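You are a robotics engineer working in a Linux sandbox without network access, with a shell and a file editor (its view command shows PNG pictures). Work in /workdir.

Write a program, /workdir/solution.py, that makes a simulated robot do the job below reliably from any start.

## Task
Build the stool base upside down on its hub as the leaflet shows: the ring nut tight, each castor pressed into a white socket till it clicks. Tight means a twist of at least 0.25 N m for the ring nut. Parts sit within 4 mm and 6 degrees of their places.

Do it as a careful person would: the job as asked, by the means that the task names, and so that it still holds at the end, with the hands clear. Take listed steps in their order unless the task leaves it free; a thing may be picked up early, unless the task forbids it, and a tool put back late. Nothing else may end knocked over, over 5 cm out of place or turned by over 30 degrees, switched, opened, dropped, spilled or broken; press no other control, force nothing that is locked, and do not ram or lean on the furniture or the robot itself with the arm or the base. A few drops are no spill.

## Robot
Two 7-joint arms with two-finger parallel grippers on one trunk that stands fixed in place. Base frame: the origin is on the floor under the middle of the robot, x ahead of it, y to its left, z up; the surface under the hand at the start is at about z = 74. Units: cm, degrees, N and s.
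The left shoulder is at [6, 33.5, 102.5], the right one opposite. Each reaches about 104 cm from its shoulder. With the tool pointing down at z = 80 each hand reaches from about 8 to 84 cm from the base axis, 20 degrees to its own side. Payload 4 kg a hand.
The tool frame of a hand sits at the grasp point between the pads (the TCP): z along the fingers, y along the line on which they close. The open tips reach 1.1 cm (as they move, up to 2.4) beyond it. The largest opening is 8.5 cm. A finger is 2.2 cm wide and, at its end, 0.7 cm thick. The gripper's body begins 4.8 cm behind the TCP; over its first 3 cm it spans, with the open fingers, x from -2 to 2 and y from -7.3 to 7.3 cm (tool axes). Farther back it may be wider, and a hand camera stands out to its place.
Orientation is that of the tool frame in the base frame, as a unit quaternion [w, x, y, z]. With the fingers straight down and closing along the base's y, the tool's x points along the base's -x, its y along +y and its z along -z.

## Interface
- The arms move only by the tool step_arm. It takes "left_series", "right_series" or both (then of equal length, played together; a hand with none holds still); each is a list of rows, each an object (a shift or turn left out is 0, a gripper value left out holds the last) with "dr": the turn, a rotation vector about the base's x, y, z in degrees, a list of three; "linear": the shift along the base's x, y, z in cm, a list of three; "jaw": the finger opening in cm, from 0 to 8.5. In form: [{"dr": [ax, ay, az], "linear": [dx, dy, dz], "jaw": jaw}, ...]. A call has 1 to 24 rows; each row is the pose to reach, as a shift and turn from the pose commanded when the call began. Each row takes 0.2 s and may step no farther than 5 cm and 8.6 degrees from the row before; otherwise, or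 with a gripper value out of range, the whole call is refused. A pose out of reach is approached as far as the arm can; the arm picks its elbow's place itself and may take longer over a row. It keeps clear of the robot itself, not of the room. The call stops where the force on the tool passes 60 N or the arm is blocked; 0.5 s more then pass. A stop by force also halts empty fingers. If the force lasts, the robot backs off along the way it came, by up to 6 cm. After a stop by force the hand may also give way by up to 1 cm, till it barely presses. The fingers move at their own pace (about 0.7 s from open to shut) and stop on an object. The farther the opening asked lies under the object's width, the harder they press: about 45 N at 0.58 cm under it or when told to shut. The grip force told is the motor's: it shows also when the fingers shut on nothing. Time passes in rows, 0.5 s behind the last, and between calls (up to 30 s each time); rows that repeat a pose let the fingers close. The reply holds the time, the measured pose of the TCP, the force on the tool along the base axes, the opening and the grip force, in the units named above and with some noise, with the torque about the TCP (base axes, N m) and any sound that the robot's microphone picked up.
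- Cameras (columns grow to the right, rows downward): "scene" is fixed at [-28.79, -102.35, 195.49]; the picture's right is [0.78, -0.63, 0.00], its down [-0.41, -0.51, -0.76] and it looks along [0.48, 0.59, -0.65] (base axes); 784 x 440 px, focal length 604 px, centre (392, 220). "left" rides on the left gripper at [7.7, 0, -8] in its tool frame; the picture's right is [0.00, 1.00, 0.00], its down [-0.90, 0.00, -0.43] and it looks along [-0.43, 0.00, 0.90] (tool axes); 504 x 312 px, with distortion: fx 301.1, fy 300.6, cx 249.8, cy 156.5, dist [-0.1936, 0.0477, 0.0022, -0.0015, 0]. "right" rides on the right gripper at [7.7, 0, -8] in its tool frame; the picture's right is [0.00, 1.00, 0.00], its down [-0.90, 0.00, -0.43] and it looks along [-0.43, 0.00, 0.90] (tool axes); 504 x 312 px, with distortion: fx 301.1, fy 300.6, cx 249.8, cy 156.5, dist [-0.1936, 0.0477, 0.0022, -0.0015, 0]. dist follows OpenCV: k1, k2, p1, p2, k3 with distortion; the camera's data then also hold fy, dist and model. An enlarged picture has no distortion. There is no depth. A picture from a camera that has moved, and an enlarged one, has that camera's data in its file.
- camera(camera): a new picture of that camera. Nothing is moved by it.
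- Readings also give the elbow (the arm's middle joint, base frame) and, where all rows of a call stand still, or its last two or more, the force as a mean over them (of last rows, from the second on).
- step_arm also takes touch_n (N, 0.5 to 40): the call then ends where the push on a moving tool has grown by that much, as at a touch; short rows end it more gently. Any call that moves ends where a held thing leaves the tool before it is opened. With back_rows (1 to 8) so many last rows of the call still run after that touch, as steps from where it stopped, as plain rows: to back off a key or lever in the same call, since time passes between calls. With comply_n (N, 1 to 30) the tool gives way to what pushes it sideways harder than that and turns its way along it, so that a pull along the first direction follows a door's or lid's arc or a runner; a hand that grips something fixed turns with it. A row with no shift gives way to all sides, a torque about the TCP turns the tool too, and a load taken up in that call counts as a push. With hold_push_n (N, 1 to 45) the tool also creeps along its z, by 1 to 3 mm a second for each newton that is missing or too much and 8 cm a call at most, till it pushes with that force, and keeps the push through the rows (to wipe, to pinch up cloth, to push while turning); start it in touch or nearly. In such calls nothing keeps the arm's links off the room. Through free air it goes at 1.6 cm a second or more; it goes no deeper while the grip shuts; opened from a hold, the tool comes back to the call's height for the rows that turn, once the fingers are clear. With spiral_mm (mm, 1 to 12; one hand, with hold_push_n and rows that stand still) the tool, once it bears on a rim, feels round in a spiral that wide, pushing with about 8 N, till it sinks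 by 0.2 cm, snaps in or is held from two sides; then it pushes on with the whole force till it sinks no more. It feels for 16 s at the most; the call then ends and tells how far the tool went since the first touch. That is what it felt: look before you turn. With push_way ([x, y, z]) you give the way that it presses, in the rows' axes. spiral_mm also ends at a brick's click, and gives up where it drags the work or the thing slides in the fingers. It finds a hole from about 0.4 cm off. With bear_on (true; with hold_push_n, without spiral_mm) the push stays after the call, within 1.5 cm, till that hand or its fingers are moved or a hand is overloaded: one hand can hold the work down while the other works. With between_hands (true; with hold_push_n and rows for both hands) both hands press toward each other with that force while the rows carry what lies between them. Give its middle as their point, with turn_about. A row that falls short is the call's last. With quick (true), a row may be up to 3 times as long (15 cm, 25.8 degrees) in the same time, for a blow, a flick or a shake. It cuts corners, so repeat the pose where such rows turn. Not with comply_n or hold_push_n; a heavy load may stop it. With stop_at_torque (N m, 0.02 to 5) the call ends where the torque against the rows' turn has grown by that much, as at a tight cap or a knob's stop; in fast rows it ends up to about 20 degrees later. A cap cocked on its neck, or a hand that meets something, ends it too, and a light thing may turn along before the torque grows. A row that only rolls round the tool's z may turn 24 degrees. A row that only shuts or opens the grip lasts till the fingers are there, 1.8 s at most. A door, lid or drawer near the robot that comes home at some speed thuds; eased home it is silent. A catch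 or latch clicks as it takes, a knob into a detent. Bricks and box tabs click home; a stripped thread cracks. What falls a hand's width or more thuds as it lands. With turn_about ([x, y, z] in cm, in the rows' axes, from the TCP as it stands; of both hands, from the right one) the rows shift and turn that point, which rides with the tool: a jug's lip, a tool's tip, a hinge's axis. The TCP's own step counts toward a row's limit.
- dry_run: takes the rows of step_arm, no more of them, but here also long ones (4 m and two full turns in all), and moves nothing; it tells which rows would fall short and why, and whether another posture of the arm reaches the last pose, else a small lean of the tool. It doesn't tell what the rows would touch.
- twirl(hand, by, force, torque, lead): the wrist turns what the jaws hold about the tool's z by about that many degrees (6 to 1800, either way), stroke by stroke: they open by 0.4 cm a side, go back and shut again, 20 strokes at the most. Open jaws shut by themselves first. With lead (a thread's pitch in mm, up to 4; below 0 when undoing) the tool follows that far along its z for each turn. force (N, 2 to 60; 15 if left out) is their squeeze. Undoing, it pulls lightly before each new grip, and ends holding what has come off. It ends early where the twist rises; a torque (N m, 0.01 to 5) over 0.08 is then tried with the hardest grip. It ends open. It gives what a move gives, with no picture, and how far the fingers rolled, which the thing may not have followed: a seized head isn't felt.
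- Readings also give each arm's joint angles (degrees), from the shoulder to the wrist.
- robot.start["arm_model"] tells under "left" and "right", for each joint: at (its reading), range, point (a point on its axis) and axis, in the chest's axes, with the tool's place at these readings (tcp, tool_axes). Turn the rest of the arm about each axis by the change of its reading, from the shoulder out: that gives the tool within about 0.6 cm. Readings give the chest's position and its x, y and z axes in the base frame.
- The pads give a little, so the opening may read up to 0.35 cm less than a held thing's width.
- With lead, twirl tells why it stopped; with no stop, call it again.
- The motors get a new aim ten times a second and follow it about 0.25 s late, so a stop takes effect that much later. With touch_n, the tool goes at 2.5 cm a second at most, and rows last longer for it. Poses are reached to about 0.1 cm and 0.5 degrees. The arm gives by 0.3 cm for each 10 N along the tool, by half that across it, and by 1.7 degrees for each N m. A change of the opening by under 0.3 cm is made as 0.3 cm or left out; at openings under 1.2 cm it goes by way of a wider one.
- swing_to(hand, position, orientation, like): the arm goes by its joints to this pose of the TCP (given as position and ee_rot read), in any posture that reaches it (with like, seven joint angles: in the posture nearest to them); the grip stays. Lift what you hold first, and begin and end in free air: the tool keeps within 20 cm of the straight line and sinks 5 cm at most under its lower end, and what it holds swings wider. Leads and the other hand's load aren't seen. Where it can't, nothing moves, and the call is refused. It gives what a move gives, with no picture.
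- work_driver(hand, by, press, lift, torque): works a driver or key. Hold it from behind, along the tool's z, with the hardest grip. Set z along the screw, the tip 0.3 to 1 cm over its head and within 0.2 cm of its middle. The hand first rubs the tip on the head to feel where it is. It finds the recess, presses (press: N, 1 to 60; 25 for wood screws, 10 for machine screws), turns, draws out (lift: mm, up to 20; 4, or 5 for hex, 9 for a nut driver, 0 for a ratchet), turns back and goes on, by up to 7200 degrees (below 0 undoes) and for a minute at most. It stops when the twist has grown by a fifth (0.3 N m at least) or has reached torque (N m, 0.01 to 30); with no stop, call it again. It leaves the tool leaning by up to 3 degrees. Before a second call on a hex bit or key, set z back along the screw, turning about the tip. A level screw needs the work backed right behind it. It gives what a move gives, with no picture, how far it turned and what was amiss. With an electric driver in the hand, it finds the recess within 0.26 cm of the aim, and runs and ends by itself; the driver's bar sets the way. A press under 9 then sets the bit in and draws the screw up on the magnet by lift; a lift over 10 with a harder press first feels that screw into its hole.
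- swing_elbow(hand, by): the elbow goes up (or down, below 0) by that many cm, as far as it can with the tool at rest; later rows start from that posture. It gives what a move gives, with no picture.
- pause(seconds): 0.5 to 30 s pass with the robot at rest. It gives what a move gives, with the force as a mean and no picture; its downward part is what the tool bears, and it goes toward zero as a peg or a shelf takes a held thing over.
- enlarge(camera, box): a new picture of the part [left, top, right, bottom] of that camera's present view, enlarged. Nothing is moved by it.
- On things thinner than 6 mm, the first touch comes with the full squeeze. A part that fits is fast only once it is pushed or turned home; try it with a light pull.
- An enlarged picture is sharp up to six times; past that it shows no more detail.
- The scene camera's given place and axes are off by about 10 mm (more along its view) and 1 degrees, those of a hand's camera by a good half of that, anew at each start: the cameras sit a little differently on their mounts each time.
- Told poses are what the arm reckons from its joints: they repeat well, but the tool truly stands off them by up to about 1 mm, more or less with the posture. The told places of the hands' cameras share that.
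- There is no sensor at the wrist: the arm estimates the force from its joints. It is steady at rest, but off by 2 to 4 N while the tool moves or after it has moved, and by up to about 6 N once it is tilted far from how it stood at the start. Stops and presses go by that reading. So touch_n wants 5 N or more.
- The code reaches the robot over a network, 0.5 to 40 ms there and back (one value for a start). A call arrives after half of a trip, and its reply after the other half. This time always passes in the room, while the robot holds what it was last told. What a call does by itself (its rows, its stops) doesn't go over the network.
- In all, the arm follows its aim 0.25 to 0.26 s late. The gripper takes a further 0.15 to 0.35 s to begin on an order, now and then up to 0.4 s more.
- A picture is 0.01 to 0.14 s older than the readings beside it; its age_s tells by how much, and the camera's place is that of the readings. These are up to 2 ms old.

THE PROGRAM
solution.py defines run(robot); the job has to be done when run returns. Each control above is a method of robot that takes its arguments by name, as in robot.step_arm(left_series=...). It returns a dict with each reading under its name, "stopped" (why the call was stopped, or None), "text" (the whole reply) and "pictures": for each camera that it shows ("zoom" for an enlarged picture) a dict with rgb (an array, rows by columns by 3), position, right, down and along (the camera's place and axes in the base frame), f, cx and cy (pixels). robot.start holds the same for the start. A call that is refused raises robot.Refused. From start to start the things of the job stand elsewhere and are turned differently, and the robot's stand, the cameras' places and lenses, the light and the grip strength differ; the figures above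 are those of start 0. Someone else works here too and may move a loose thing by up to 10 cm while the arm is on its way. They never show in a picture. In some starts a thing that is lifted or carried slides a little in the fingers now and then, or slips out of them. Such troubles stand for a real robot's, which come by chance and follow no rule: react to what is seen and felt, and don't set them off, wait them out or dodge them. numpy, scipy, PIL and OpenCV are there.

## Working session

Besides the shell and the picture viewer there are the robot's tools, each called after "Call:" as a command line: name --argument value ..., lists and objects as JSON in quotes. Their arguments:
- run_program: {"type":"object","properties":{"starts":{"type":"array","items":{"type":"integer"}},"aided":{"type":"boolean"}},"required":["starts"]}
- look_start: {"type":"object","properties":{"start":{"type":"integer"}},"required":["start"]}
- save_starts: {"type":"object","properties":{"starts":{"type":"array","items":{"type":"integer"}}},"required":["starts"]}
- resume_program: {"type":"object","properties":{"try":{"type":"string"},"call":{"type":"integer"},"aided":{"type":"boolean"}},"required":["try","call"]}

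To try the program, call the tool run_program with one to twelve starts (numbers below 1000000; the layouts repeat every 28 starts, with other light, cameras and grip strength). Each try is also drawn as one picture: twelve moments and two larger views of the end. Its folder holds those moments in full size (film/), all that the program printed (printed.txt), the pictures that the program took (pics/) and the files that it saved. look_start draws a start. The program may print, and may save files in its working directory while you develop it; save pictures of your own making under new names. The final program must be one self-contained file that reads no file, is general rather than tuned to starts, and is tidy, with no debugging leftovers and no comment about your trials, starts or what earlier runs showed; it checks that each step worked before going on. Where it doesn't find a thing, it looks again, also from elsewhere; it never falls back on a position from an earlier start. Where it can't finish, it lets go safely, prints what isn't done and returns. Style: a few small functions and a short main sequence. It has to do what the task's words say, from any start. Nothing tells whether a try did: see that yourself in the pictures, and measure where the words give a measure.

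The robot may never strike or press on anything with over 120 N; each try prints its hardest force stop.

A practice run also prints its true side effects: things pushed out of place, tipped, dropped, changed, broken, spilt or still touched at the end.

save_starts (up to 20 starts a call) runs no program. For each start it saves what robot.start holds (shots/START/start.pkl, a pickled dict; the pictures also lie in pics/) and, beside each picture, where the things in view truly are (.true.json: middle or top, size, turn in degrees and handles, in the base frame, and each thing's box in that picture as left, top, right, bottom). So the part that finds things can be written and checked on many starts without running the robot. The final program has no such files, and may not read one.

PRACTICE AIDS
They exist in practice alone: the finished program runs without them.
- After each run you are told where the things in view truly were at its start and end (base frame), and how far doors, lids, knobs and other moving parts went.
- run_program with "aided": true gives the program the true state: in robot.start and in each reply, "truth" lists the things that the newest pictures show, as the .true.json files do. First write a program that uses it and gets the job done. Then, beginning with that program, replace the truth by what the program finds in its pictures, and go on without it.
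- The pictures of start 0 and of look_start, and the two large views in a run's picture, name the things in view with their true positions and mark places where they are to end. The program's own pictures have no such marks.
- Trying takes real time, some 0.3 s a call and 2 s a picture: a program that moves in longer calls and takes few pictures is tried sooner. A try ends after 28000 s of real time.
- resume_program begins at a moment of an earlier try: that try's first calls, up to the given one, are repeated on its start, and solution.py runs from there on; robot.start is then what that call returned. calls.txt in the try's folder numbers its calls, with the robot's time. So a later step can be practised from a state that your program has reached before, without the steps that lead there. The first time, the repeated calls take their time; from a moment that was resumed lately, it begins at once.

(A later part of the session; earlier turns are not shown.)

Call:
run_program --starts '[140,141,142,143,144,145,146,147,148,149,150,151]'

```text
start 140: the program ran to its end; ended at 1375 s after 1000 calls; force stops 0; side effects: none; picture: runs/043_start140/film.png
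truly, at the start (base frame, cm): stool leg middle [50.0, 33.4, 76.8], turned 82.0 degrees; white socket middle [69.7, -15.7, 76.1], turned -155.0 degrees; stool leg middle [56.3, 39.8, 77.8], turned 90.0 degrees; white socket middle [75.4, -22.8, 76.1], turned 99.0 degrees; stool leg middle [62.4, 39.8, 77.8], turned 90.0 degrees; white socket middle [71.6, -29.5, 76.1], turned 0.0 degrees; stool leg middle [76.2, 36.5, 76.8], turned 156.0 degrees; white socket middle [74.6, -41.0, 75.2], turned 146.0 degrees; stool leg middle [84.2, -9.0, 76.8], turned -50.0 degrees; white socket middle [78.0, -31.8, 76.1], turned 66.0 degrees; clamp plate middle [54.5, -17.8, 75.4], turned -90.0 degrees; stool castor middle [53.3, -44.0, 76.0], turned 79.0 degrees; stool castor middle [53.2, -21.2, 77.9], turned -116.0 degrees; stool castor middle [67.2, -10.4, 76.9], turned 118.0 degrees; stool castor middle [58.8, -28.2, 78.4], turned 0.0 degrees; stool castor middle [66.5, -30.5, 77.0], turned 87.0 degrees
truly, at the end (base frame, cm): stool leg middle [71.0, 18.3, 78.4], turned 73.0 degrees; white socket middle [73.1, 25.3, 80.5], turned -169.0 degrees; stool leg middle [58.0, 14.1, 78.4], turned 142.0 degrees; white socket middle [73.1, -11.2, 80.5], turned 111.0 degrees; stool leg middle [57.9, 0.3, 78.4], turned -145.0 degrees; white socket middle [52.0, -3.8, 80.5], turned -140.0 degrees; stool leg middle [71.0, -4.3, 78.4], turned -73.0 degrees; white socket middle [86.4, 7.0, 80.5], turned 119.0 degrees; stool leg middle [79.2, 7.0, 78.4], turned 0.0 degrees; white socket middle [52.4, 18.6, 80.5], turned -164.0 degrees; clamp plate middle [67.5, 7.1, 79.4], turned 165.0 degrees; stool castor middle [72.2, 24.4, 83.1], turned -137.0 degrees; stool castor middle [72.3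, -10.2, 83.1], turned 126.0 degrees; stool castor middle [51.5, -4.9, 83.1], turned -113.0 degrees; stool castor middle [87.5, 7.6, 83.1], turned 31.0 degrees; stool castor middle [52.5, 17.3, 83.1], turned -81.0 degrees
The stool base is built.

start 141: the program ran to its end; ended at 1266 s after 984 calls; force stops 0; side effects: none; picture: runs/043_start141/film.png
truly, at the start (base frame, cm): stool leg middle [50.2, 44.8, 77.8], turned 90.0 degrees; white socket middle [78.6, -13.6, 76.1], turned -70.0 degrees; stool leg middle [56.3, 44.8, 77.8], turned 90.0 degrees; white socket middle [71.6, -15.7, 76.1], turned 69.0 degrees; stool leg middle [62.4, 44.8, 77.8], turned 90.0 degrees; white socket middle [83.1, -13.5, 76.1], turned -175.0 degrees; stool leg middle [84.5, 25.9, 76.8], turned -90.0 degrees; white socket middle [77.7, -37.4, 75.2], turned 62.0 degrees; stool leg middle [78.1, 47.1, 76.8], turned 30.0 degrees; white socket middle [76.5, -32.4, 76.1], turned 171.0 degrees; clamp plate middle [53.0, -14.5, 75.4], turned -8.0 degrees; stool castor middle [45.5, -35.7, 76.0], turned 44.0 degrees; stool castor middle [60.1, -25.9, 76.9], turned -13.0 degrees; stool castor middle [62.3, -2.9, 76.9], turned -70.0 degrees; stool castor middle [68.7, -22.5, 76.9], turned -94.0 degrees; stool castor middle [65.1, -37.0, 76.0], turned -124.0 degrees
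truly, at the end (base frame, cm): stool leg middle [71.3, 23.2, 78.4], turned 71.0 degrees; stool leg middle [58.1, 5.2, 78.4], turned -144.0 degrees; white socket middle [86.6, 12.1, 80.5], turned 101.0 degrees; stool leg middle [58.1, 19.1, 78.4], turned 143.0 degrees; white socket middle [52.2, 1.1, 80.5], turned -77.0 degrees; stool leg middle [79.4, 12.1, 78.4], turned 0.0 degrees; white socket middle [52.4, 23.5, 80.5], turned 129.0 degrees; stool leg middle [71.1, 0.8, 78.4], turned -73.0 degrees; white socket middle [73.3, -6.0, 80.5], turned -162.0 degrees; clamp plate middle [67.5, 12.1, 79.4], turned -111.0 degrees; stool castor middle [85.7, 11.2, 83.1], turned -135.0 degrees; stool castor middle [51.5, 0.1, 83.1], turned -129.0 degrees; stool castor middle [72.4, -5.2, 83.1], turned 137.0 degrees; stool castor middle [52.3, 22.3, 83.1], turned -95.0 degrees; stool castor middle [73.0, 29.0, 83.1], turned -125.0 degrees; ring nut middle [67.5, 12.1, 80.9], turned 113.0 degrees
The stool base is built.

start 142: the program ran to its end; ended at 1607 s after 1151 calls; force stops 0; side effects: none; picture: runs/043_start142/film.png
truly, at the start (base frame, cm): stool leg middle [50.6, 30.2, 76.8], turned 86.0 degrees; white socket middle [59.8, -34.9, 76.1], turned -95.0 degrees; stool leg middle [56.3, 34.8, 77.8], turned 90.0 degrees; white socket middle [63.7, -34.8, 76.1], turned -73.0 degrees; stool leg middle [62.4, 34.8, 77.8], turned 90.0 degrees; white socket middle [82.2, -34.6, 76.1], turned 33.0 degrees; stool leg middle [68.5, 34.8, 77.8], turned 90.0 degrees; white socket middle [47.9, -45.6, 75.2], turned -170.0 degrees; stool leg middle [83.0, 29.7, 76.8], turned 120.0 degrees; white socket middle [72.4, -48.9, 75.2], turned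 168.0 degrees; clamp plate middle [50.3, -19.0, 75.4], turned -83.0 degrees; stool castor middle [61.1, -12.5, 76.9], turned -32.0 degrees; stool castor middle [53.1, -34.8, 77.8], turned 126.0 degrees; stool castor middle [58.1, -48.1, 76.0], turned -3.0 degrees; stool castor middle [65.6, -29.2, 76.9], turned 108.0 degrees; stool castor middle [77.7, -47.7, 76.0], turned 71.0 degrees
truly, at the end (base frame, cm): stool leg middle [79.3, 1.9, 78.4], turned 0.0 degrees; white socket middle [52.4, 13.5, 80.5], turned 55.0 degrees; stool leg middle [71.4, 13.2, 78.4], turned 71.0 degrees; white socket middle [52.0, -8.8, 80.5], turned -179.0 degrees; stool leg middle [57.9, -4.7, 78.4], turned -145.0 degrees; white socket middle [73.8, 20.1, 80.5], turned 78.0 degrees; stool leg middle [58.1, 9.2, 78.4], turned 143.0 degrees; white socket middle [73.1, -16.0, 80.5], turned -85.0 degrees; stool leg middle [70.9, -9.1, 78.4], turned -73.0 degrees; white socket middle [86.4, 1.9, 80.5], turned -173.0 degrees; clamp plate middle [67.5, 2.0, 79.4], turned -84.0 degrees; stool castor middle [72.7, -14.9, 83.1], turned 109.0 degrees; stool castor middle [87.6, 2.1, 83.1], turned 14.0 degrees; stool castor middle [53.1, 14.5, 83.1], turned 54.0 degrees; stool castor middle [73.3, 18.9, 83.1], turned -108.0 degrees; stool castor middle [50.9, -8.4, 83.1], turned 160.0 degrees
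fit_leg: the leg can't be made out in the fingers
fit_castor: the right arm's swing was stopped: stopped (right hand): the held thing left the tool; the commanded pose is now the measured one
The stool base is built.

start 143: the program ran to its end; ended at 1837 s after 1255 calls; force stops 0; side effects: none; picture: runs/043_start143/film.png
truly, at the start (base frame, cm): stool leg middle [50.2, 34.8, 77.8], turned 90.0 degrees; white socket middle [67.7, -22.4, 76.1], turned -1.0 degrees; stool leg middle [56.3, 34.8, 77.8], turned 90.0 degrees; white socket middle [73.2, -22.2, 76.1], turned 102.0 degrees; stool leg middle [62.4, 34.8, 77.8], turned 90.0 degrees; white socket middle [68.7, -27.1, 76.1], turned -97.0 degrees; stool leg middle [81.0, 14.3, 76.8], turned -135.0 degrees; white socket middle [79.5, -41.6, 76.1], turned -6.0 degrees; stool leg middle [73.8, 35.4, 77.8], turned 76.0 degrees; white socket middle [63.6, -15.9, 76.1], turned -63.0 degrees; clamp plate middle [54.5, -22.8, 75.4], turned -90.0 degrees; stool castor middle [61.4, -9.5, 76.9], turned -12.0 degrees; stool castor middle [56.3, -32.0, 77.8], turned -63.0 degrees; stool castor middle [67.2, -46.5, 76.0], turned -171.0 degrees; stool castor middle [81.2, -33.2, 76.9], turned 58.0 degrees; stool castor middle [64.8, -35.5, 76.9], turned -29.0 degrees
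truly, at the end (base frame, cm): stool leg middle [58.1, 9.1, 78.4], turned 142.0 degrees; white socket middle [52.0, -8.8, 80.5], turned 91.0 degrees; stool leg middle [57.9, -4.7, 78.4], turned -146.0 degrees; white socket middle [52.4, 13.5, 80.5], turned -163.0 degrees; stool leg middle [71.3, 13.1, 78.4], turned 71.0 degrees; white socket middle [73.7, 19.9, 80.5], turned -27.0 degrees; stool leg middle [79.3, 1.9, 78.4], turned -1.0 degrees; white socket middle [86.5, 1.9, 80.5], turned 82.0 degrees; stool leg middle [71.1, -9.2, 78.4], turned -73.0 degrees; white socket middle [73.3, -16.1, 80.5], turned 59.0 degrees; clamp plate middle [67.5, 2.0, 79.4], turned 106.0 degrees; stool castor middle [51.5, -9.9, 83.1], turned -116.0 degrees; stool castor middle [87.6, 2.4, 83.1], turned 30.0 degrees; stool castor middle [73.0, 18.9, 83.1], turned -123.0 degrees; stool castor middle [52.6, 12.3, 83.1], turned -82.0 degrees; stool castor middle [72.7, -17.2, 83.1], turned -117.0 degrees
fit_socket: the socket wasn't caught
fit_socket: the socket wasn't caught
The stool base is built.

start 144: the program ran to its end; ended at 1441 s after 1085 calls; force stops 0; side effects: none; picture: runs/043_start144/film.png
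truly, at the start (base frame, cm): stool leg middle [47.7, 30.6, 77.4], turned 66.0 degrees; white socket middle [78.2, -33.4, 76.1], turned -119.0 degrees; stool leg middle [56.3, 29.8, 77.8], turned 90.0 degrees; white socket middle [76.5, -25.5, 76.1], turned 34.0 degrees; stool leg middle [63.6, 24.1, 76.8], turned -103.0 degrees; white socket middle [84.2, -27.4, 76.1], turned -139.0 degrees; stool leg middle [84.7, 21.2, 76.8], turned 72.0 degrees; white socket middle [77.8, -44.5, 76.1], turned -10.0 degrees; stool leg middle [74.6, 29.8, 77.8], turned 90.0 degrees; white socket middle [83.0, -46.1, 76.1], turned -156.0 degrees; clamp plate middle [54.5, -27.8, 75.4], turned -90.0 degrees; stool castor middle [51.8, -52.4, 77.2], turned -170.0 degrees; stool castor middle [46.4, -51.5, 76.0], turned 48.0 degrees; stool castor middle [66.3, -51.0, 76.1], turned -122.0 degrees; stool castor middle [58.8, -38.2, 78.4], turned 0.0 degrees; stool castor middle [45.9, -37.8, 76.0], turned -111.0 degrees
truly, at the end (base frame, cm): stool leg middle [57.9, -9.8, 78.4], turned -145.0 degrees; white socket middle [86.5, -3.2, 80.5], turned -52.0 degrees; stool leg middle [58.1, 4.1, 78.4], turned 142.0 degrees; white socket middle [52.4, 8.5, 80.5], turned 170.0 degrees; stool leg middle [79.3, -3.1, 78.4], turned -1.0 degrees; white socket middle [52.0, -13.9, 80.5], turned -70.0 degrees; stool leg middle [71.0, -14.3, 78.4], turned -73.0 degrees; stool leg middle [71.3, 8.2, 78.4], turned 70.0 degrees; clamp plate middle [67.5, -3.0, 79.4], turned -78.0 degrees; stool castor middle [52.4, -12.8, 83.1], turned 66.0 degrees; stool castor middle [71.9, -21.5, 83.1], turned -163.0 degrees; stool castor middle [72.9, 14.1, 83.1], turned -136.0 degrees; stool castor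 middle [87.7, -2.9, 83.1], turned 15.0 degrees; stool castor middle [53.1, 7.5, 83.1], turned -54.0 degrees; ring nut middle [67.5, -3.0, 80.9], turned 102.0 degrees
fit_leg: the left hand was stopped: stopped in row 5 (left hand): the held thing left the tool; the commanded pose is now the measured one
The stool base is built.

start 145: the program ran to its end; ended at 1551 s after 1148 calls; force stops 0; side effects: none; picture: runs/043_start145/film.png
truly, at the start (base frame, cm): stool leg middle [49.3, 20.6, 76.8], turned 94.0 degrees; white socket middle [73.2, -28.5, 76.1], turned -90.0 degrees; stool leg middle [56.3, 29.8, 77.8], turned 90.0 degrees; white socket middle [78.0, -34.7, 76.1], turned -123.0 degrees; stool leg middle [62.4, 29.8, 77.8], turned 90.0 degrees; white socket middle [83.8, -40.2, 76.1], turned 150.0 degrees; stool leg middle [82.2, 6.6, 76.8], turned -47.0 degrees; white socket middle [82.7, -53.2, 75.2], turned 134.0 degrees; stool leg middle [73.9, 26.3, 76.8], turned 147.0 degrees; white socket middle [75.5, -50.6, 74.9], turned 8.0 degrees; clamp plate middle [51.5, -26.1, 75.4], turned 90.0 degrees; stool castor middle [60.8, -52.9, 76.0], turned 26.0 degrees; stool castor middle [63.2, -16.1, 76.9], turned 49.0 degrees; stool castor middle [70.3, -43.8, 76.9], turned 101.0 degrees; stool castor middle [61.2, -37.9, 76.9], turned 94.0 degrees; stool castor middle [54.4, -50.9, 76.1], turned -85.0 degrees
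truly, at the end (base frame, cm): stool leg middle [57.6, -9.1, 78.9], turned -149.0 degrees; white socket middle [73.0, -21.0, 80.5], turned 23.0 degrees; stool leg middle [58.1, 4.2, 78.5], turned 143.0 degrees; white socket middle [86.5, -3.3, 80.5], turned -73.0 degrees; stool leg middle [79.3, -3.2, 78.4], turned -1.0 degrees; white socket middle [73.8, 14.9, 80.5], turned 156.0 degrees; stool leg middle [70.9, -14.2, 78.5], turned -73.0 degrees; stool leg middle [71.4, 8.1, 78.4], turned 71.0 degrees; white socket middle [51.6, -12.8, 81.2], turned -100.0 degrees; clamp plate middle [67.5, -2.9, 79.5], turned 102.0 degrees; stool castor middle [52.6, 7.4, 83.2], turned -79.0 degrees; stool castor middle [52.1, -13.9, 83.9], turned -69.0 degrees; stool castor middle [73.4, 13.7, 83.1], turned -107.0 degrees; stool castor middle [74.2, -21.5, 83.1], turned -24.0 degrees; stool castor middle [85.4, -3.9, 83.1], turned -152.0 degrees; ring nut middle [67.5, -2.9, 81.0], turned -131.0 degrees
fit_castor: the right arm's swing was stopped: stopped (right hand): the held thing left the tool; the commanded pose is now the measured one
The stool base is built.

start 146: the program ran to its end; ended at 1294 s after 981 calls; force stops 0; side effects: none; picture: runs/043_start146/film.png
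truly, at the start (base frame, cm): stool leg middle [50.2, 44.8, 77.8], turned 90.0 degrees; white socket middle [76.7, -12.3, 76.1], turned 129.0 degrees; stool leg middle [56.3, 44.8, 77.8], turned 90.0 degrees; white socket middle [73.5, -20.3, 76.1], turned -28.0 degrees; stool leg middle [62.4, 44.8, 77.8], turned 90.0 degrees; white socket middle [68.7, -24.5, 76.1], turned 135.0 degrees; stool leg middle [81.1, 23.9, 76.8], turned -75.0 degrees; white socket middle [63.8, -7.9, 76.1], turned -91.0 degrees; stool leg middle [75.7, 42.7, 76.8], turned 132.0 degrees; white socket middle [78.7, -31.9, 76.1], turned -94.0 degrees; clamp plate middle [55.4, -12.2, 75.4], turned -88.0 degrees; stool castor middle [59.6, -39.9, 77.2], turned 56.0 degrees; stool castor middle [51.8, -23.2, 78.4], turned 0.0 degrees; stool castor middle [72.1, -30.3, 77.2], turned -148.0 degrees; stool castor middle [58.8, -23.2, 78.4], turned 0.0 degrees; stool castor middle [66.6, -35.2, 76.1], turned -146.0 degrees
truly, at the end (base frame, cm): stool leg middle [71.4, 23.2, 78.4], turned 71.0 degrees; stool leg middle [58.2, 19.1, 78.4], turned 143.0 degrees; white socket middle [52.4, 23.5, 80.5], turned -22.0 degrees; stool leg middle [57.9, 5.4, 78.4], turned -145.0 degrees; white socket middle [73.3, -6.1, 80.5], turned -130.0 degrees; stool leg middle [79.4, 11.8, 78.4], turned -1.0 degrees; white socket middle [86.6, 11.7, 80.5], turned 1.0 degrees; stool leg middle [71.0, 0.8, 78.4], turned -72.0 degrees; white socket middle [52.1, 1.2, 80.5], turned 35.0 degrees; clamp plate middle [67.5, 12.1, 79.4], turned 134.0 degrees; stool castor middle [51.6, 2.3, 83.1], turned 113.0 degrees; stool castor middle [51.3, 23.0, 83.1], turned -157.0 degrees; stool castor middle [72.8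, 29.2, 83.1], turned -137.0 degrees; stool castor middle [72.1, -5.8, 83.1], turned 168.0 degrees; stool castor middle [85.5, 11.1, 83.1], turned -150.0 degrees; ring nut middle [67.6, 12.0, 80.9], turned -32.0 degrees
The stool base is built.

start 147: the program ran to its end; ended at 1369 s after 1013 calls; force stops 0; side effects: none; picture: runs/043_start147/film.png
truly, at the start (base frame, cm): stool leg middle [50.2, 44.8, 77.8], turned 90.0 degrees; white socket middle [78.7, -19.2, 76.1], turned -83.0 degrees; stool leg middle [56.3, 44.8, 77.8], turned 90.0 degrees; white socket middle [71.5, -20.9, 76.1], turned -154.0 degrees; stool leg middle [62.4, 44.8, 77.8], turned 90.0 degrees; white socket middle [82.9, -23.7, 76.1], turned 156.0 degrees; stool leg middle [81.4, 35.4, 76.8], turned -106.0 degrees; white socket middle [82.1, -32.7, 76.1], turned 72.0 degrees; stool leg middle [68.8, 37.9, 76.8], turned 88.0 degrees; clamp plate middle [54.5, -12.8, 75.4], turned -90.0 degrees; stool castor middle [53.8, -37.8, 76.0], turned -174.0 degrees; stool castor middle [63.5, -45.1, 76.0], turned 119.0 degrees; stool castor middle [58.8, -30.5, 78.4], turned 0.0 degrees; stool castor middle [63.4, -23.2, 76.9], turned 139.0 degrees; stool castor middle [66.4, -36.9, 77.2], turned 176.0 degrees; ring nut middle [65.5, -15.0, 75.8], turned -90.0 degrees
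truly, at the end (base frame, cm): stool leg middle [71.4, 23.2, 78.4], turned 71.0 degrees; stool leg middle [58.1, 19.2, 78.4], turned 143.0 degrees; white socket middle [86.6, 11.7, 80.5], turned -120.0 degrees; stool leg middle [57.8, 5.3, 78.4], turned -145.0 degrees; stool leg middle [79.3, 11.8, 78.4], turned -1.0 degrees; white socket middle [52.0, 1.1, 80.5], turned -114.0 degrees; stool leg middle [70.9, 0.8, 78.4], turned -73.0 degrees; white socket middle [52.4, 23.5, 80.5], turned -47.0 degrees; clamp plate middle [67.6, 12.1, 79.4], turned 163.0 degrees; stool castor middle [51.1, 23.3, 83.1], turned -170.0 degrees; stool castor middle [85.9, 12.8, 83.1], turned 120.0 degrees; stool castor middle [72.2, -7.0, 83.1], turned -133.0 degrees; stool castor middle [72.8, 29.2, 83.1], turned -139.0 degrees; stool castor middle [51.5, 2.3, 83.1], turned 111.0 degrees; ring nut middle [67.5, 12.1, 80.9], turned -160.0 degrees
The stool base is built.

start 148: the program ran to its end; ended at 1522 s after 1109 calls; force stops 0; side effects: none; picture: runs/043_start148/film.png
truly, at the start (base frame, cm): stool leg middle [50.2, 44.8, 77.8], turned 90.0 degrees; white socket middle [77.3, -16.5, 76.1], turned -93.0 degrees; stool leg middle [56.3, 44.8, 77.8], turned 90.0 degrees; white socket middle [82.6, -18.9, 76.1], turned -139.0 degrees; stool leg middle [62.4, 44.8, 77.8], turned 90.0 degrees; white socket middle [71.5, -18.1, 76.1], turned 161.0 degrees; stool leg middle [68.5, 44.8, 77.8], turned 90.0 degrees; white socket middle [77.6, -38.4, 75.2], turned 120.0 degrees; stool leg middle [76.3, 46.2, 77.9], turned 115.0 degrees; white socket middle [67.6, -38.0, 75.2], turned -120.0 degrees; clamp plate middle [54.5, -12.8, 75.4],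 turned -90.0 degrees; stool castor middle [64.9, -6.9, 76.9], turned -71.0 degrees; stool castor middle [45.1, -22.3, 76.1], turned 164.0 degrees; stool castor middle [56.9, -34.9, 76.0], turned -35.0 degrees; stool castor middle [75.3, -11.6, 76.9], turned 74.0 degrees; stool castor middle [66.9, -28.0, 76.9], turned -3.0 degrees
truly, at the end (base frame, cm): stool leg middle [58.2, 19.1, 78.4], turned 143.0 degrees; white socket middle [73.8, 30.0, 80.5], turned -102.0 degrees; stool leg middle [71.4, 23.2, 78.4], turned 71.0 degrees; white socket middle [51.9, 1.2, 80.5], turned -17.0 degrees; stool leg middle [57.8, 5.3, 78.4], turned -145.0 degrees; white socket middle [86.6, 11.6, 80.5], turned -121.0 degrees; stool leg middle [70.9, 0.8, 78.4], turned -73.0 degrees; white socket middle [52.4, 23.4, 80.5], turned 152.0 degrees; stool leg middle [79.3, 11.8, 78.4], turned -1.0 degrees; white socket middle [73.1, -6.0, 80.5], turned -65.0 degrees; clamp plate middle [67.5, 12.1, 79.4], turned -107.0 degrees; stool castor middle [85.3, 11.3, 83.1], turned -166.0 degrees; stool castor middle [72.2, -5.2, 83.1], turned 136.0 degrees; stool castor middle [51.9, 24.5, 83.1], turned 114.0 degrees; stool castor middle [53.1, 0.9, 83.1], turned -11.0 degrees; stool castor middle [73.1, 29.0, 83.1], turned -124.0 degrees
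fit_leg: the right hand was stopped: stopped in row 3 (right hand): the held thing left the tool; the commanded pose is now the measured one
fit_castor: the right arm's swing was stopped: stopped (right hand): the held thing left the tool; the commanded pose is now the measured one
The stool base is built.

start 149: the program ran to its end; ended at 1445 s after 1111 calls; force stops 0; side effects: none; picture: runs/043_start149/film.png
truly, at the start (base frame, cm): stool leg middle [50.2, 44.8, 77.8], turned 90.0 degrees; white socket middle [73.2, -13.5, 76.1], turned -90.0 degrees; stool leg middle [56.3, 44.8, 77.8], turned 90.0 degrees; white socket middle [78.3, -13.9, 76.1], turned -153.0 degrees; stool leg middle [62.4, 44.8, 77.8], turned 90.0 degrees; white socket middle [69.5, -24.9, 76.1], turned -169.0 degrees; stool leg middle [67.3, 39.4, 76.8], turned 92.0 degrees; white socket middle [61.8, -37.5, 75.2], turned 12.0 degrees; stool leg middle [81.9, 43.7, 77.3], turned 128.0 degrees; white socket middle [66.4, -38.0, 75.2], turned -100.0 degrees; clamp plate middle [50.4, -10.3, 75.4], turned -125.0 degrees; stool castor middle [63.3, -6.7, 76.9], turned 75.0 degrees; stool castor middle [57.3, 1.1, 76.9], turned 58.0 degrees; stool castor middle [52.0, -26.3, 78.2], turned 84.0 degrees; stool castor middle [80.3, -24.8, 76.9], turned 121.0 degrees; stool castor middle [77.9, -36.8, 76.0], turned 96.0 degrees
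truly, at the end (base frame, cm): stool leg middle [71.4, 23.2, 78.4], turned 71.0 degrees; white socket middle [73.8, 30.0, 80.5], turned -62.0 degrees; stool leg middle [58.1, 19.1, 78.4], turned 143.0 degrees; white socket middle [86.6, 11.6, 80.5], turned -120.0 degrees; stool leg middle [70.9, 0.8, 78.4], turned -73.0 degrees; stool leg middle [57.9, 5.3, 78.4], turned -145.0 degrees; stool leg middle [79.3, 11.8, 78.4], turned -1.0 degrees; white socket middle [52.0, 1.2, 80.5], turned 107.0 degrees; clamp plate middle [67.5, 11.9, 79.4], turned -3.0 degrees; stool castor middle [73.1, -7.2, 83.1], turned -87.0 degrees; stool castor middle [85.5, 11.0, 83.1], turned -150.0 degrees; stool castor middle [53.5, 23.0, 83.1], turned -21.0 degrees; stool castor middle [52.7, 0.2, 83.1], turned -52.0 degrees; stool castor middle [73.1, 29.0, 83.1], turned -123.0 degrees; ring nut middle [67.5, 12.0, 80.9], turned 31.0 degrees
The stool base is built.

start 150: the program ran to its end; ended at 1286 s after 998 calls; force stops 0; side effects: none; picture: runs/043_start150/film.png
truly, at the start (base frame, cm): stool leg middle [50.2, 44.8, 77.8], turned 90.0 degrees; white socket middle [77.2, -18.7, 76.1], turned -50.0 degrees; stool leg middle [56.3, 44.8, 77.8], turned 90.0 degrees; white socket middle [74.4, -12.7, 76.1], turned -61.0 degrees; stool leg middle [62.4, 44.8, 77.8], turned 90.0 degrees; white socket middle [84.4, -23.9, 76.1], turned 161.0 degrees; stool leg middle [68.5, 44.8, 77.8], turned 90.0 degrees; white socket middle [61.1, -2.2, 76.1], turned -133.0 degrees; stool leg middle [79.5, 38.4, 76.8], turned 88.0 degrees; white socket middle [70.6, -32.3, 76.1], turned -117.0 degrees; clamp plate middle [54.5, -12.8, 75.4], turned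 -90.0 degrees; stool castor middle [56.0, -35.2, 76.0], turned -146.0 degrees; stool castor middle [63.5, -40.4, 76.0], turned 125.0 degrees; stool castor middle [79.9, -36.5, 76.0], turned -77.0 degrees; stool castor middle [58.8, -23.2, 78.4], turned 0.0 degrees; stool castor middle [47.0, -25.1, 76.5], turned 160.0 degrees
truly, at the end (base frame, cm): stool leg middle [71.4, 23.2, 78.4], turned 71.0 degrees; white socket middle [73.2, -6.0, 80.5], turned -38.0 degrees; stool leg middle [57.9, 5.3, 78.4], turned -145.0 degrees; white socket middle [73.7, 30.0, 80.5], turned -81.0 degrees; stool leg middle [71.0, 0.9, 78.4], turned -72.0 degrees; white socket middle [52.0, 1.1, 80.5], turned -44.0 degrees; stool leg middle [58.1, 19.1, 78.4], turned 143.0 degrees; white socket middle [86.6, 11.9, 80.5], turned -108.0 degrees; stool leg middle [79.3, 11.9, 78.4], turned 0.0 degrees; white socket middle [52.3, 23.4, 80.5], turned -84.0 degrees; clamp plate middle [67.5, 12.1, 79.4], turned 38.0 degrees; stool castor middle [72.6, -7.0, 83.1], turned -121.0 degrees; stool castor middle [85.7, 11.0, 83.1], turned -137.0 degrees; stool castor middle [52.8, 22.3, 83.1], turned -66.0 degrees; stool castor middle [74.8, 30.5, 83.1], turned 27.0 degrees; stool castor middle [52.7, 0.1, 83.1], turned -55.0 degrees
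The stool base is built.

start 151: the program ran to its end; ended at 1374 s after 1002 calls; force stops 0; side effects: none; picture: runs/043_start151/film.png
truly, at the start (base frame, cm): stool leg middle [48.4, 19.6, 76.6], turned -108.0 degrees; white socket middle [75.1, -26.1, 76.1], turned -139.0 degrees; stool leg middle [56.3, 29.8, 77.8], turned 90.0 degrees; white socket middle [79.1, -35.8, 76.1], turned -57.0 degrees; stool leg middle [62.4, 29.8, 77.8], turned 90.0 degrees; white socket middle [83.2, -31.0, 76.1], turned 23.0 degrees; stool leg middle [68.5, 29.8, 77.8], turned 90.0 degrees; white socket middle [75.8, -47.0, 76.1], turned -152.0 degrees; stool leg middle [85.0, 28.8, 76.6], turned -25.0 degrees; white socket middle [63.6, -51.4, 75.2], turned -21.0 degrees; clamp plate middle [52.1, -24.5, 75.4], turned -132.0 degrees; stool castor middle [55.0, -53.9, 76.0], turned 116.0 degrees; stool castor middle [47.5, -48.8, 76.3], turned -89.0 degrees; stool castor middle [76.8, -53.7, 76.0], turned -178.0 degrees; stool castor middle [58.8, -38.2, 78.4], turned 0.0 degrees; stool castor middle [63.5, -21.7, 76.9], turned -71.0 degrees
truly, at the end (base frame, cm): stool leg middle [79.4, -3.0, 78.4], turned 0.0 degrees; stool leg middle [71.0, -14.2, 78.4], turned -73.0 degrees; white socket middle [73.1, -21.1, 80.5], turned 5.0 degrees; stool leg middle [58.0, -9.7, 78.4], turned -145.0 degrees; white socket middle [52.1, -13.9, 80.5], turned 147.0 degrees; stool leg middle [58.2, 4.1, 78.4], turned 143.0 degrees; white socket middle [73.8, 15.0, 80.5], turned -93.0 degrees; stool leg middle [71.3, 8.2, 78.4], turned 71.0 degrees; clamp plate middle [67.6, -3.0, 79.4], turned -133.0 degrees; stool castor middle [51.3, 8.0,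 83.1], turned -156.0 degrees; stool castor middle [51.0, -13.4, 83.1], turned 156.0 degrees; stool castor middle [73.1, 14.0, 83.1], turned -123.0 degrees; stool castor middle [87.8, -2.7, 83.1], turned 13.0 degrees; stool castor middle [72.9, -22.3, 83.1], turned -100.0 degrees; ring nut middle [67.5, -3.0, 80.9], turned 52.0 degrees
The stool base is built.
```

```bash
cd /workdir; ls; ls runs | tail -20; ls runs/043_start145; cat runs/043_start145/printed.txt; cmp solution.py v/final_b.py && echo same
```

```text
build.sh
dev
dumpraw.py
mont.py
pics
raw
runs
shots
solution.py
src
src_021
src_025
src_026
src_029
src_031
src_036
src_038
src_039
src_043
start0
v
039_start76
039_start80
039_start89
039_start90
041_start115
042_start1
042_start3
042_start4
043_start140
043_start141
043_start142
043_start143
043_start144
043_start145
043_start146
043_start147
043_start148
043_start149
043_start150
043_start151
calls.txt
film
film.png
pics
printed.txt
solution.py
fit_castor: the right arm's swing was stopped: stopped (right hand): the held thing left the tool; the commanded pose is now the measured one
The stool base is built.
same
```

```bash
cd /workdir; cat src/70_job.py
```

```text
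# ---------------------------------------------------------------- the job

YAWS = spin(Z, np.arange(0, 360, 15))
TWIST = 0.5     # N m, for the ring nut


def lower(hand, goal):
    """Lower the held part toward its goal till it bears on something; tells how far over the goal it is then."""
    hand.move(raised(goal @ inv(hand.held.in_hand), -0.25), 0.25, touch_n=10)
    return (hand.pose @ hand.held.in_hand - goal)[2, 3]


def insert(bench, hand, base, seats, height, slack=0.35):
    """Line the held part up and lower it into a seat, feeling round if it bears on the rim; gives that seat."""
    for attempt in range(3):
        seat = bench.line_up(hand, base, seats, height)
        if (left := lower(hand, base.pose @ seat)) > slack and attempt:
            hand.step([{}] * 2, hold_push_n=10, spiral_mm=3, push_way=[0, 0, -1])
            left = lower(hand, base.pose @ seat)
        if left < slack or hand.clicked:
            return seat
        hand.move(raised(hand.pose, height), 0.5, touch_n=20)
    raise Trouble(f"the {hand.held.kind.name} wouldn't go in")


def press(hand):
    """Press the held part down, harder each time, till it clicks. The aim leans inward, as the arm gives outward."""
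    way = 0.15 * unit((hand.shoulder - hand.pose[:3, 3]) * (1, 1, 0)) - Z
    for preload, force in ((0, 25), (0, 40), (1, 40)):
        if preload and not hand.clicked:
            hand.step([{"linear": (preload * way).tolist()}])
        if not hand.clicked:
            hand.step([{"linear": (0.3 * k * way).tolist()} for k in range(1, 25)], touch_n=force)
    if not hand.clicked:
        raise Trouble(f"the {hand.held.kind.name} didn't click")


def back_off(hand):
    hand.reach(raised(hand.pose, HOVER), pace=2)
    hand.jaw(8.5)


def confirm(bench, hand, part, base, seat):
    """Make sure, from other sides too if need be, that a part is seen in its seat."""
    for heading in (None, -40, 150):
        part.pose = base.pose @ seat
        if heading:
            bench.face(hand, part.middle, 28, heading, 25)
        views = bench.register(base, bench.sight(hand, part.middle, part.shape.radius + 3), part, part.pose)
        if bench.inspect(part, views, 0.48) and part.sits_at(base.pose @ seat):
            return
    raise Trouble(f"the {part.kind.name} doesn't sit in its place")


def leave(bench, hand, base, seat):
    """Let go of a part, lift the hand and make sure that it has stayed in its seat; gives it."""
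    part = hand.held
    bench.let_go(hand)
    back_off(hand)
    confirm(bench, hand, part, base, seat)
    return part


def clear_seats(bench):
    """Move aside what lies where the legs are to go."""
    for _ in range(8):
        blockers = bench.in_the_way(put(bench.hub @ SEATS, LEG.shape.skin), 2, *bench.loose(LEG))
        if not any(bench.set_aside(part) for part in blockers):
            return


def fit_leg(bench):
    clear_seats(bench)
    _, hand, _, _, goal = bench.fetch(LEG, np.array([bench.hub @ seat for _, seat in bench.vacancies(LEG)]))
    seat = insert(bench, hand, bench.hub_part, inv(bench.hub) @ goal[None], 4.3)
    leave(bench, hand, bench.hub_part, seat).fitted = True


def lay_plate(bench):
    hand = bench.fetch(PLATE, bench.hub @ YAWS).hand
    leave(bench, hand, bench.hub_part, insert(bench, hand, bench.hub_part, YAWS, 4)).fitted = True


def start_nut(bench):
    """Lay the ring nut on the thread, unless it is there; gives it."""
    for nut in bench.loose(NUT):
        if norm(nut.middle - put(bench.hub, (NUT_LOOSE + NUT_HOME) / 2 * Z)) < 0.8:
            return nut
    seats = raised(YAWS, NUT_LOOSE + 0.2)
    hand = bench.fetch(NUT, bench.hub @ seats).hand
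    return leave(bench, hand, bench.hub_part, raised(insert(bench, hand, bench.hub_part, seats, 2), -0.2))


def screw_nut(bench):
    nut = start_nut(bench)
    grips = tool_pose(put(bench.hub, (NUT_LOOSE + 1.4) * Z), np.arange(0, 360, 30))
    _, hand, T = min(((effort, hand, T) for hand in bench.hands for effort, T in zip(hand.effort(grips), grips)), key=lambda way: way[0])
    bench.go(hand, raised(T, 4), 4)
    hand.jaw(7.6)
    hand.reach(T, 0.15, pace=0.5, touch_n=12)
    if not any("torque" in str(hand.call("twirl", hand=hand.name, by=720, force=15, torque=TWIST, lead=2.5)["stopped"]) for _ in range(4)):
        raise Trouble("the ring nut doesn't get tight")
    back_off(hand)
    confirm(bench, hand, nut, bench.hub_part, NUT.seats[0])
    nut.fitted = True


def fit_socket(bench):
    leg, seat = bench.vacancies(SOCKET)[0]
    seats = raised(seat @ YAWS, 1)          # the fingers let it drop the last bit
    hand = bench.fetch(SOCKET, leg.pose @ seats).hand
    leave(bench, hand, leg, raised(insert(bench, hand, leg, seats, 1.8, 0.45), -1)).fitted = True


def fit_castor(bench):
    socket, seat = bench.vacancies(CASTOR)[0]
    _, hand, castor, _, _ = bench.fetch(CASTOR, socket.pose @ seat @ YAWS)
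    seat = insert(bench, hand, socket, seat @ YAWS, 2.7, 0.8)
    press(hand)
    bench.let_go(hand)
    castor.pose, castor.fitted = socket.pose @ seat, True
    back_off(hand)


def persist(bench, step, kind=None):
    """Do a step, as long as it is still called for; after a trouble, sort things out and try again."""
    for bench.setbacks in range(10):
        try:
            if bench.setbacks:
                bench.recover()
            if kind is None or bench.vacancies(kind):
                step(bench)
            return
        except (Trouble, ValueError) as trouble:
            print(f"{step.__name__}: {trouble}")
    raise Trouble(f"{step.__name__} failed time and again")


STEPS = ((LEG, fit_leg), (PLATE, lay_plate), (NUT, screw_nut), (SOCKET, fit_socket), (CASTOR, fit_castor))


def run(robot):
    bench = Bench(robot)
    try:
        persist(bench, Bench.survey)
        for kind, step in STEPS:
            while bench.vacancies(kind):
                persist(bench, step, kind)
        print("The stool base is built.")
    except Trouble as trouble:
        left = [f"{count} x {kind.name}" for kind, _ in STEPS if (count := kind.count - len(bench.fitted(kind)))]
        print(f"Gave up, as {trouble}. Not fitted: {', '.join(left)}.")
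    for hand in bench.hands:
        with suppress(Trouble):
            bench.release(hand)
        with suppress(Trouble):
            bench.park(hand)
```

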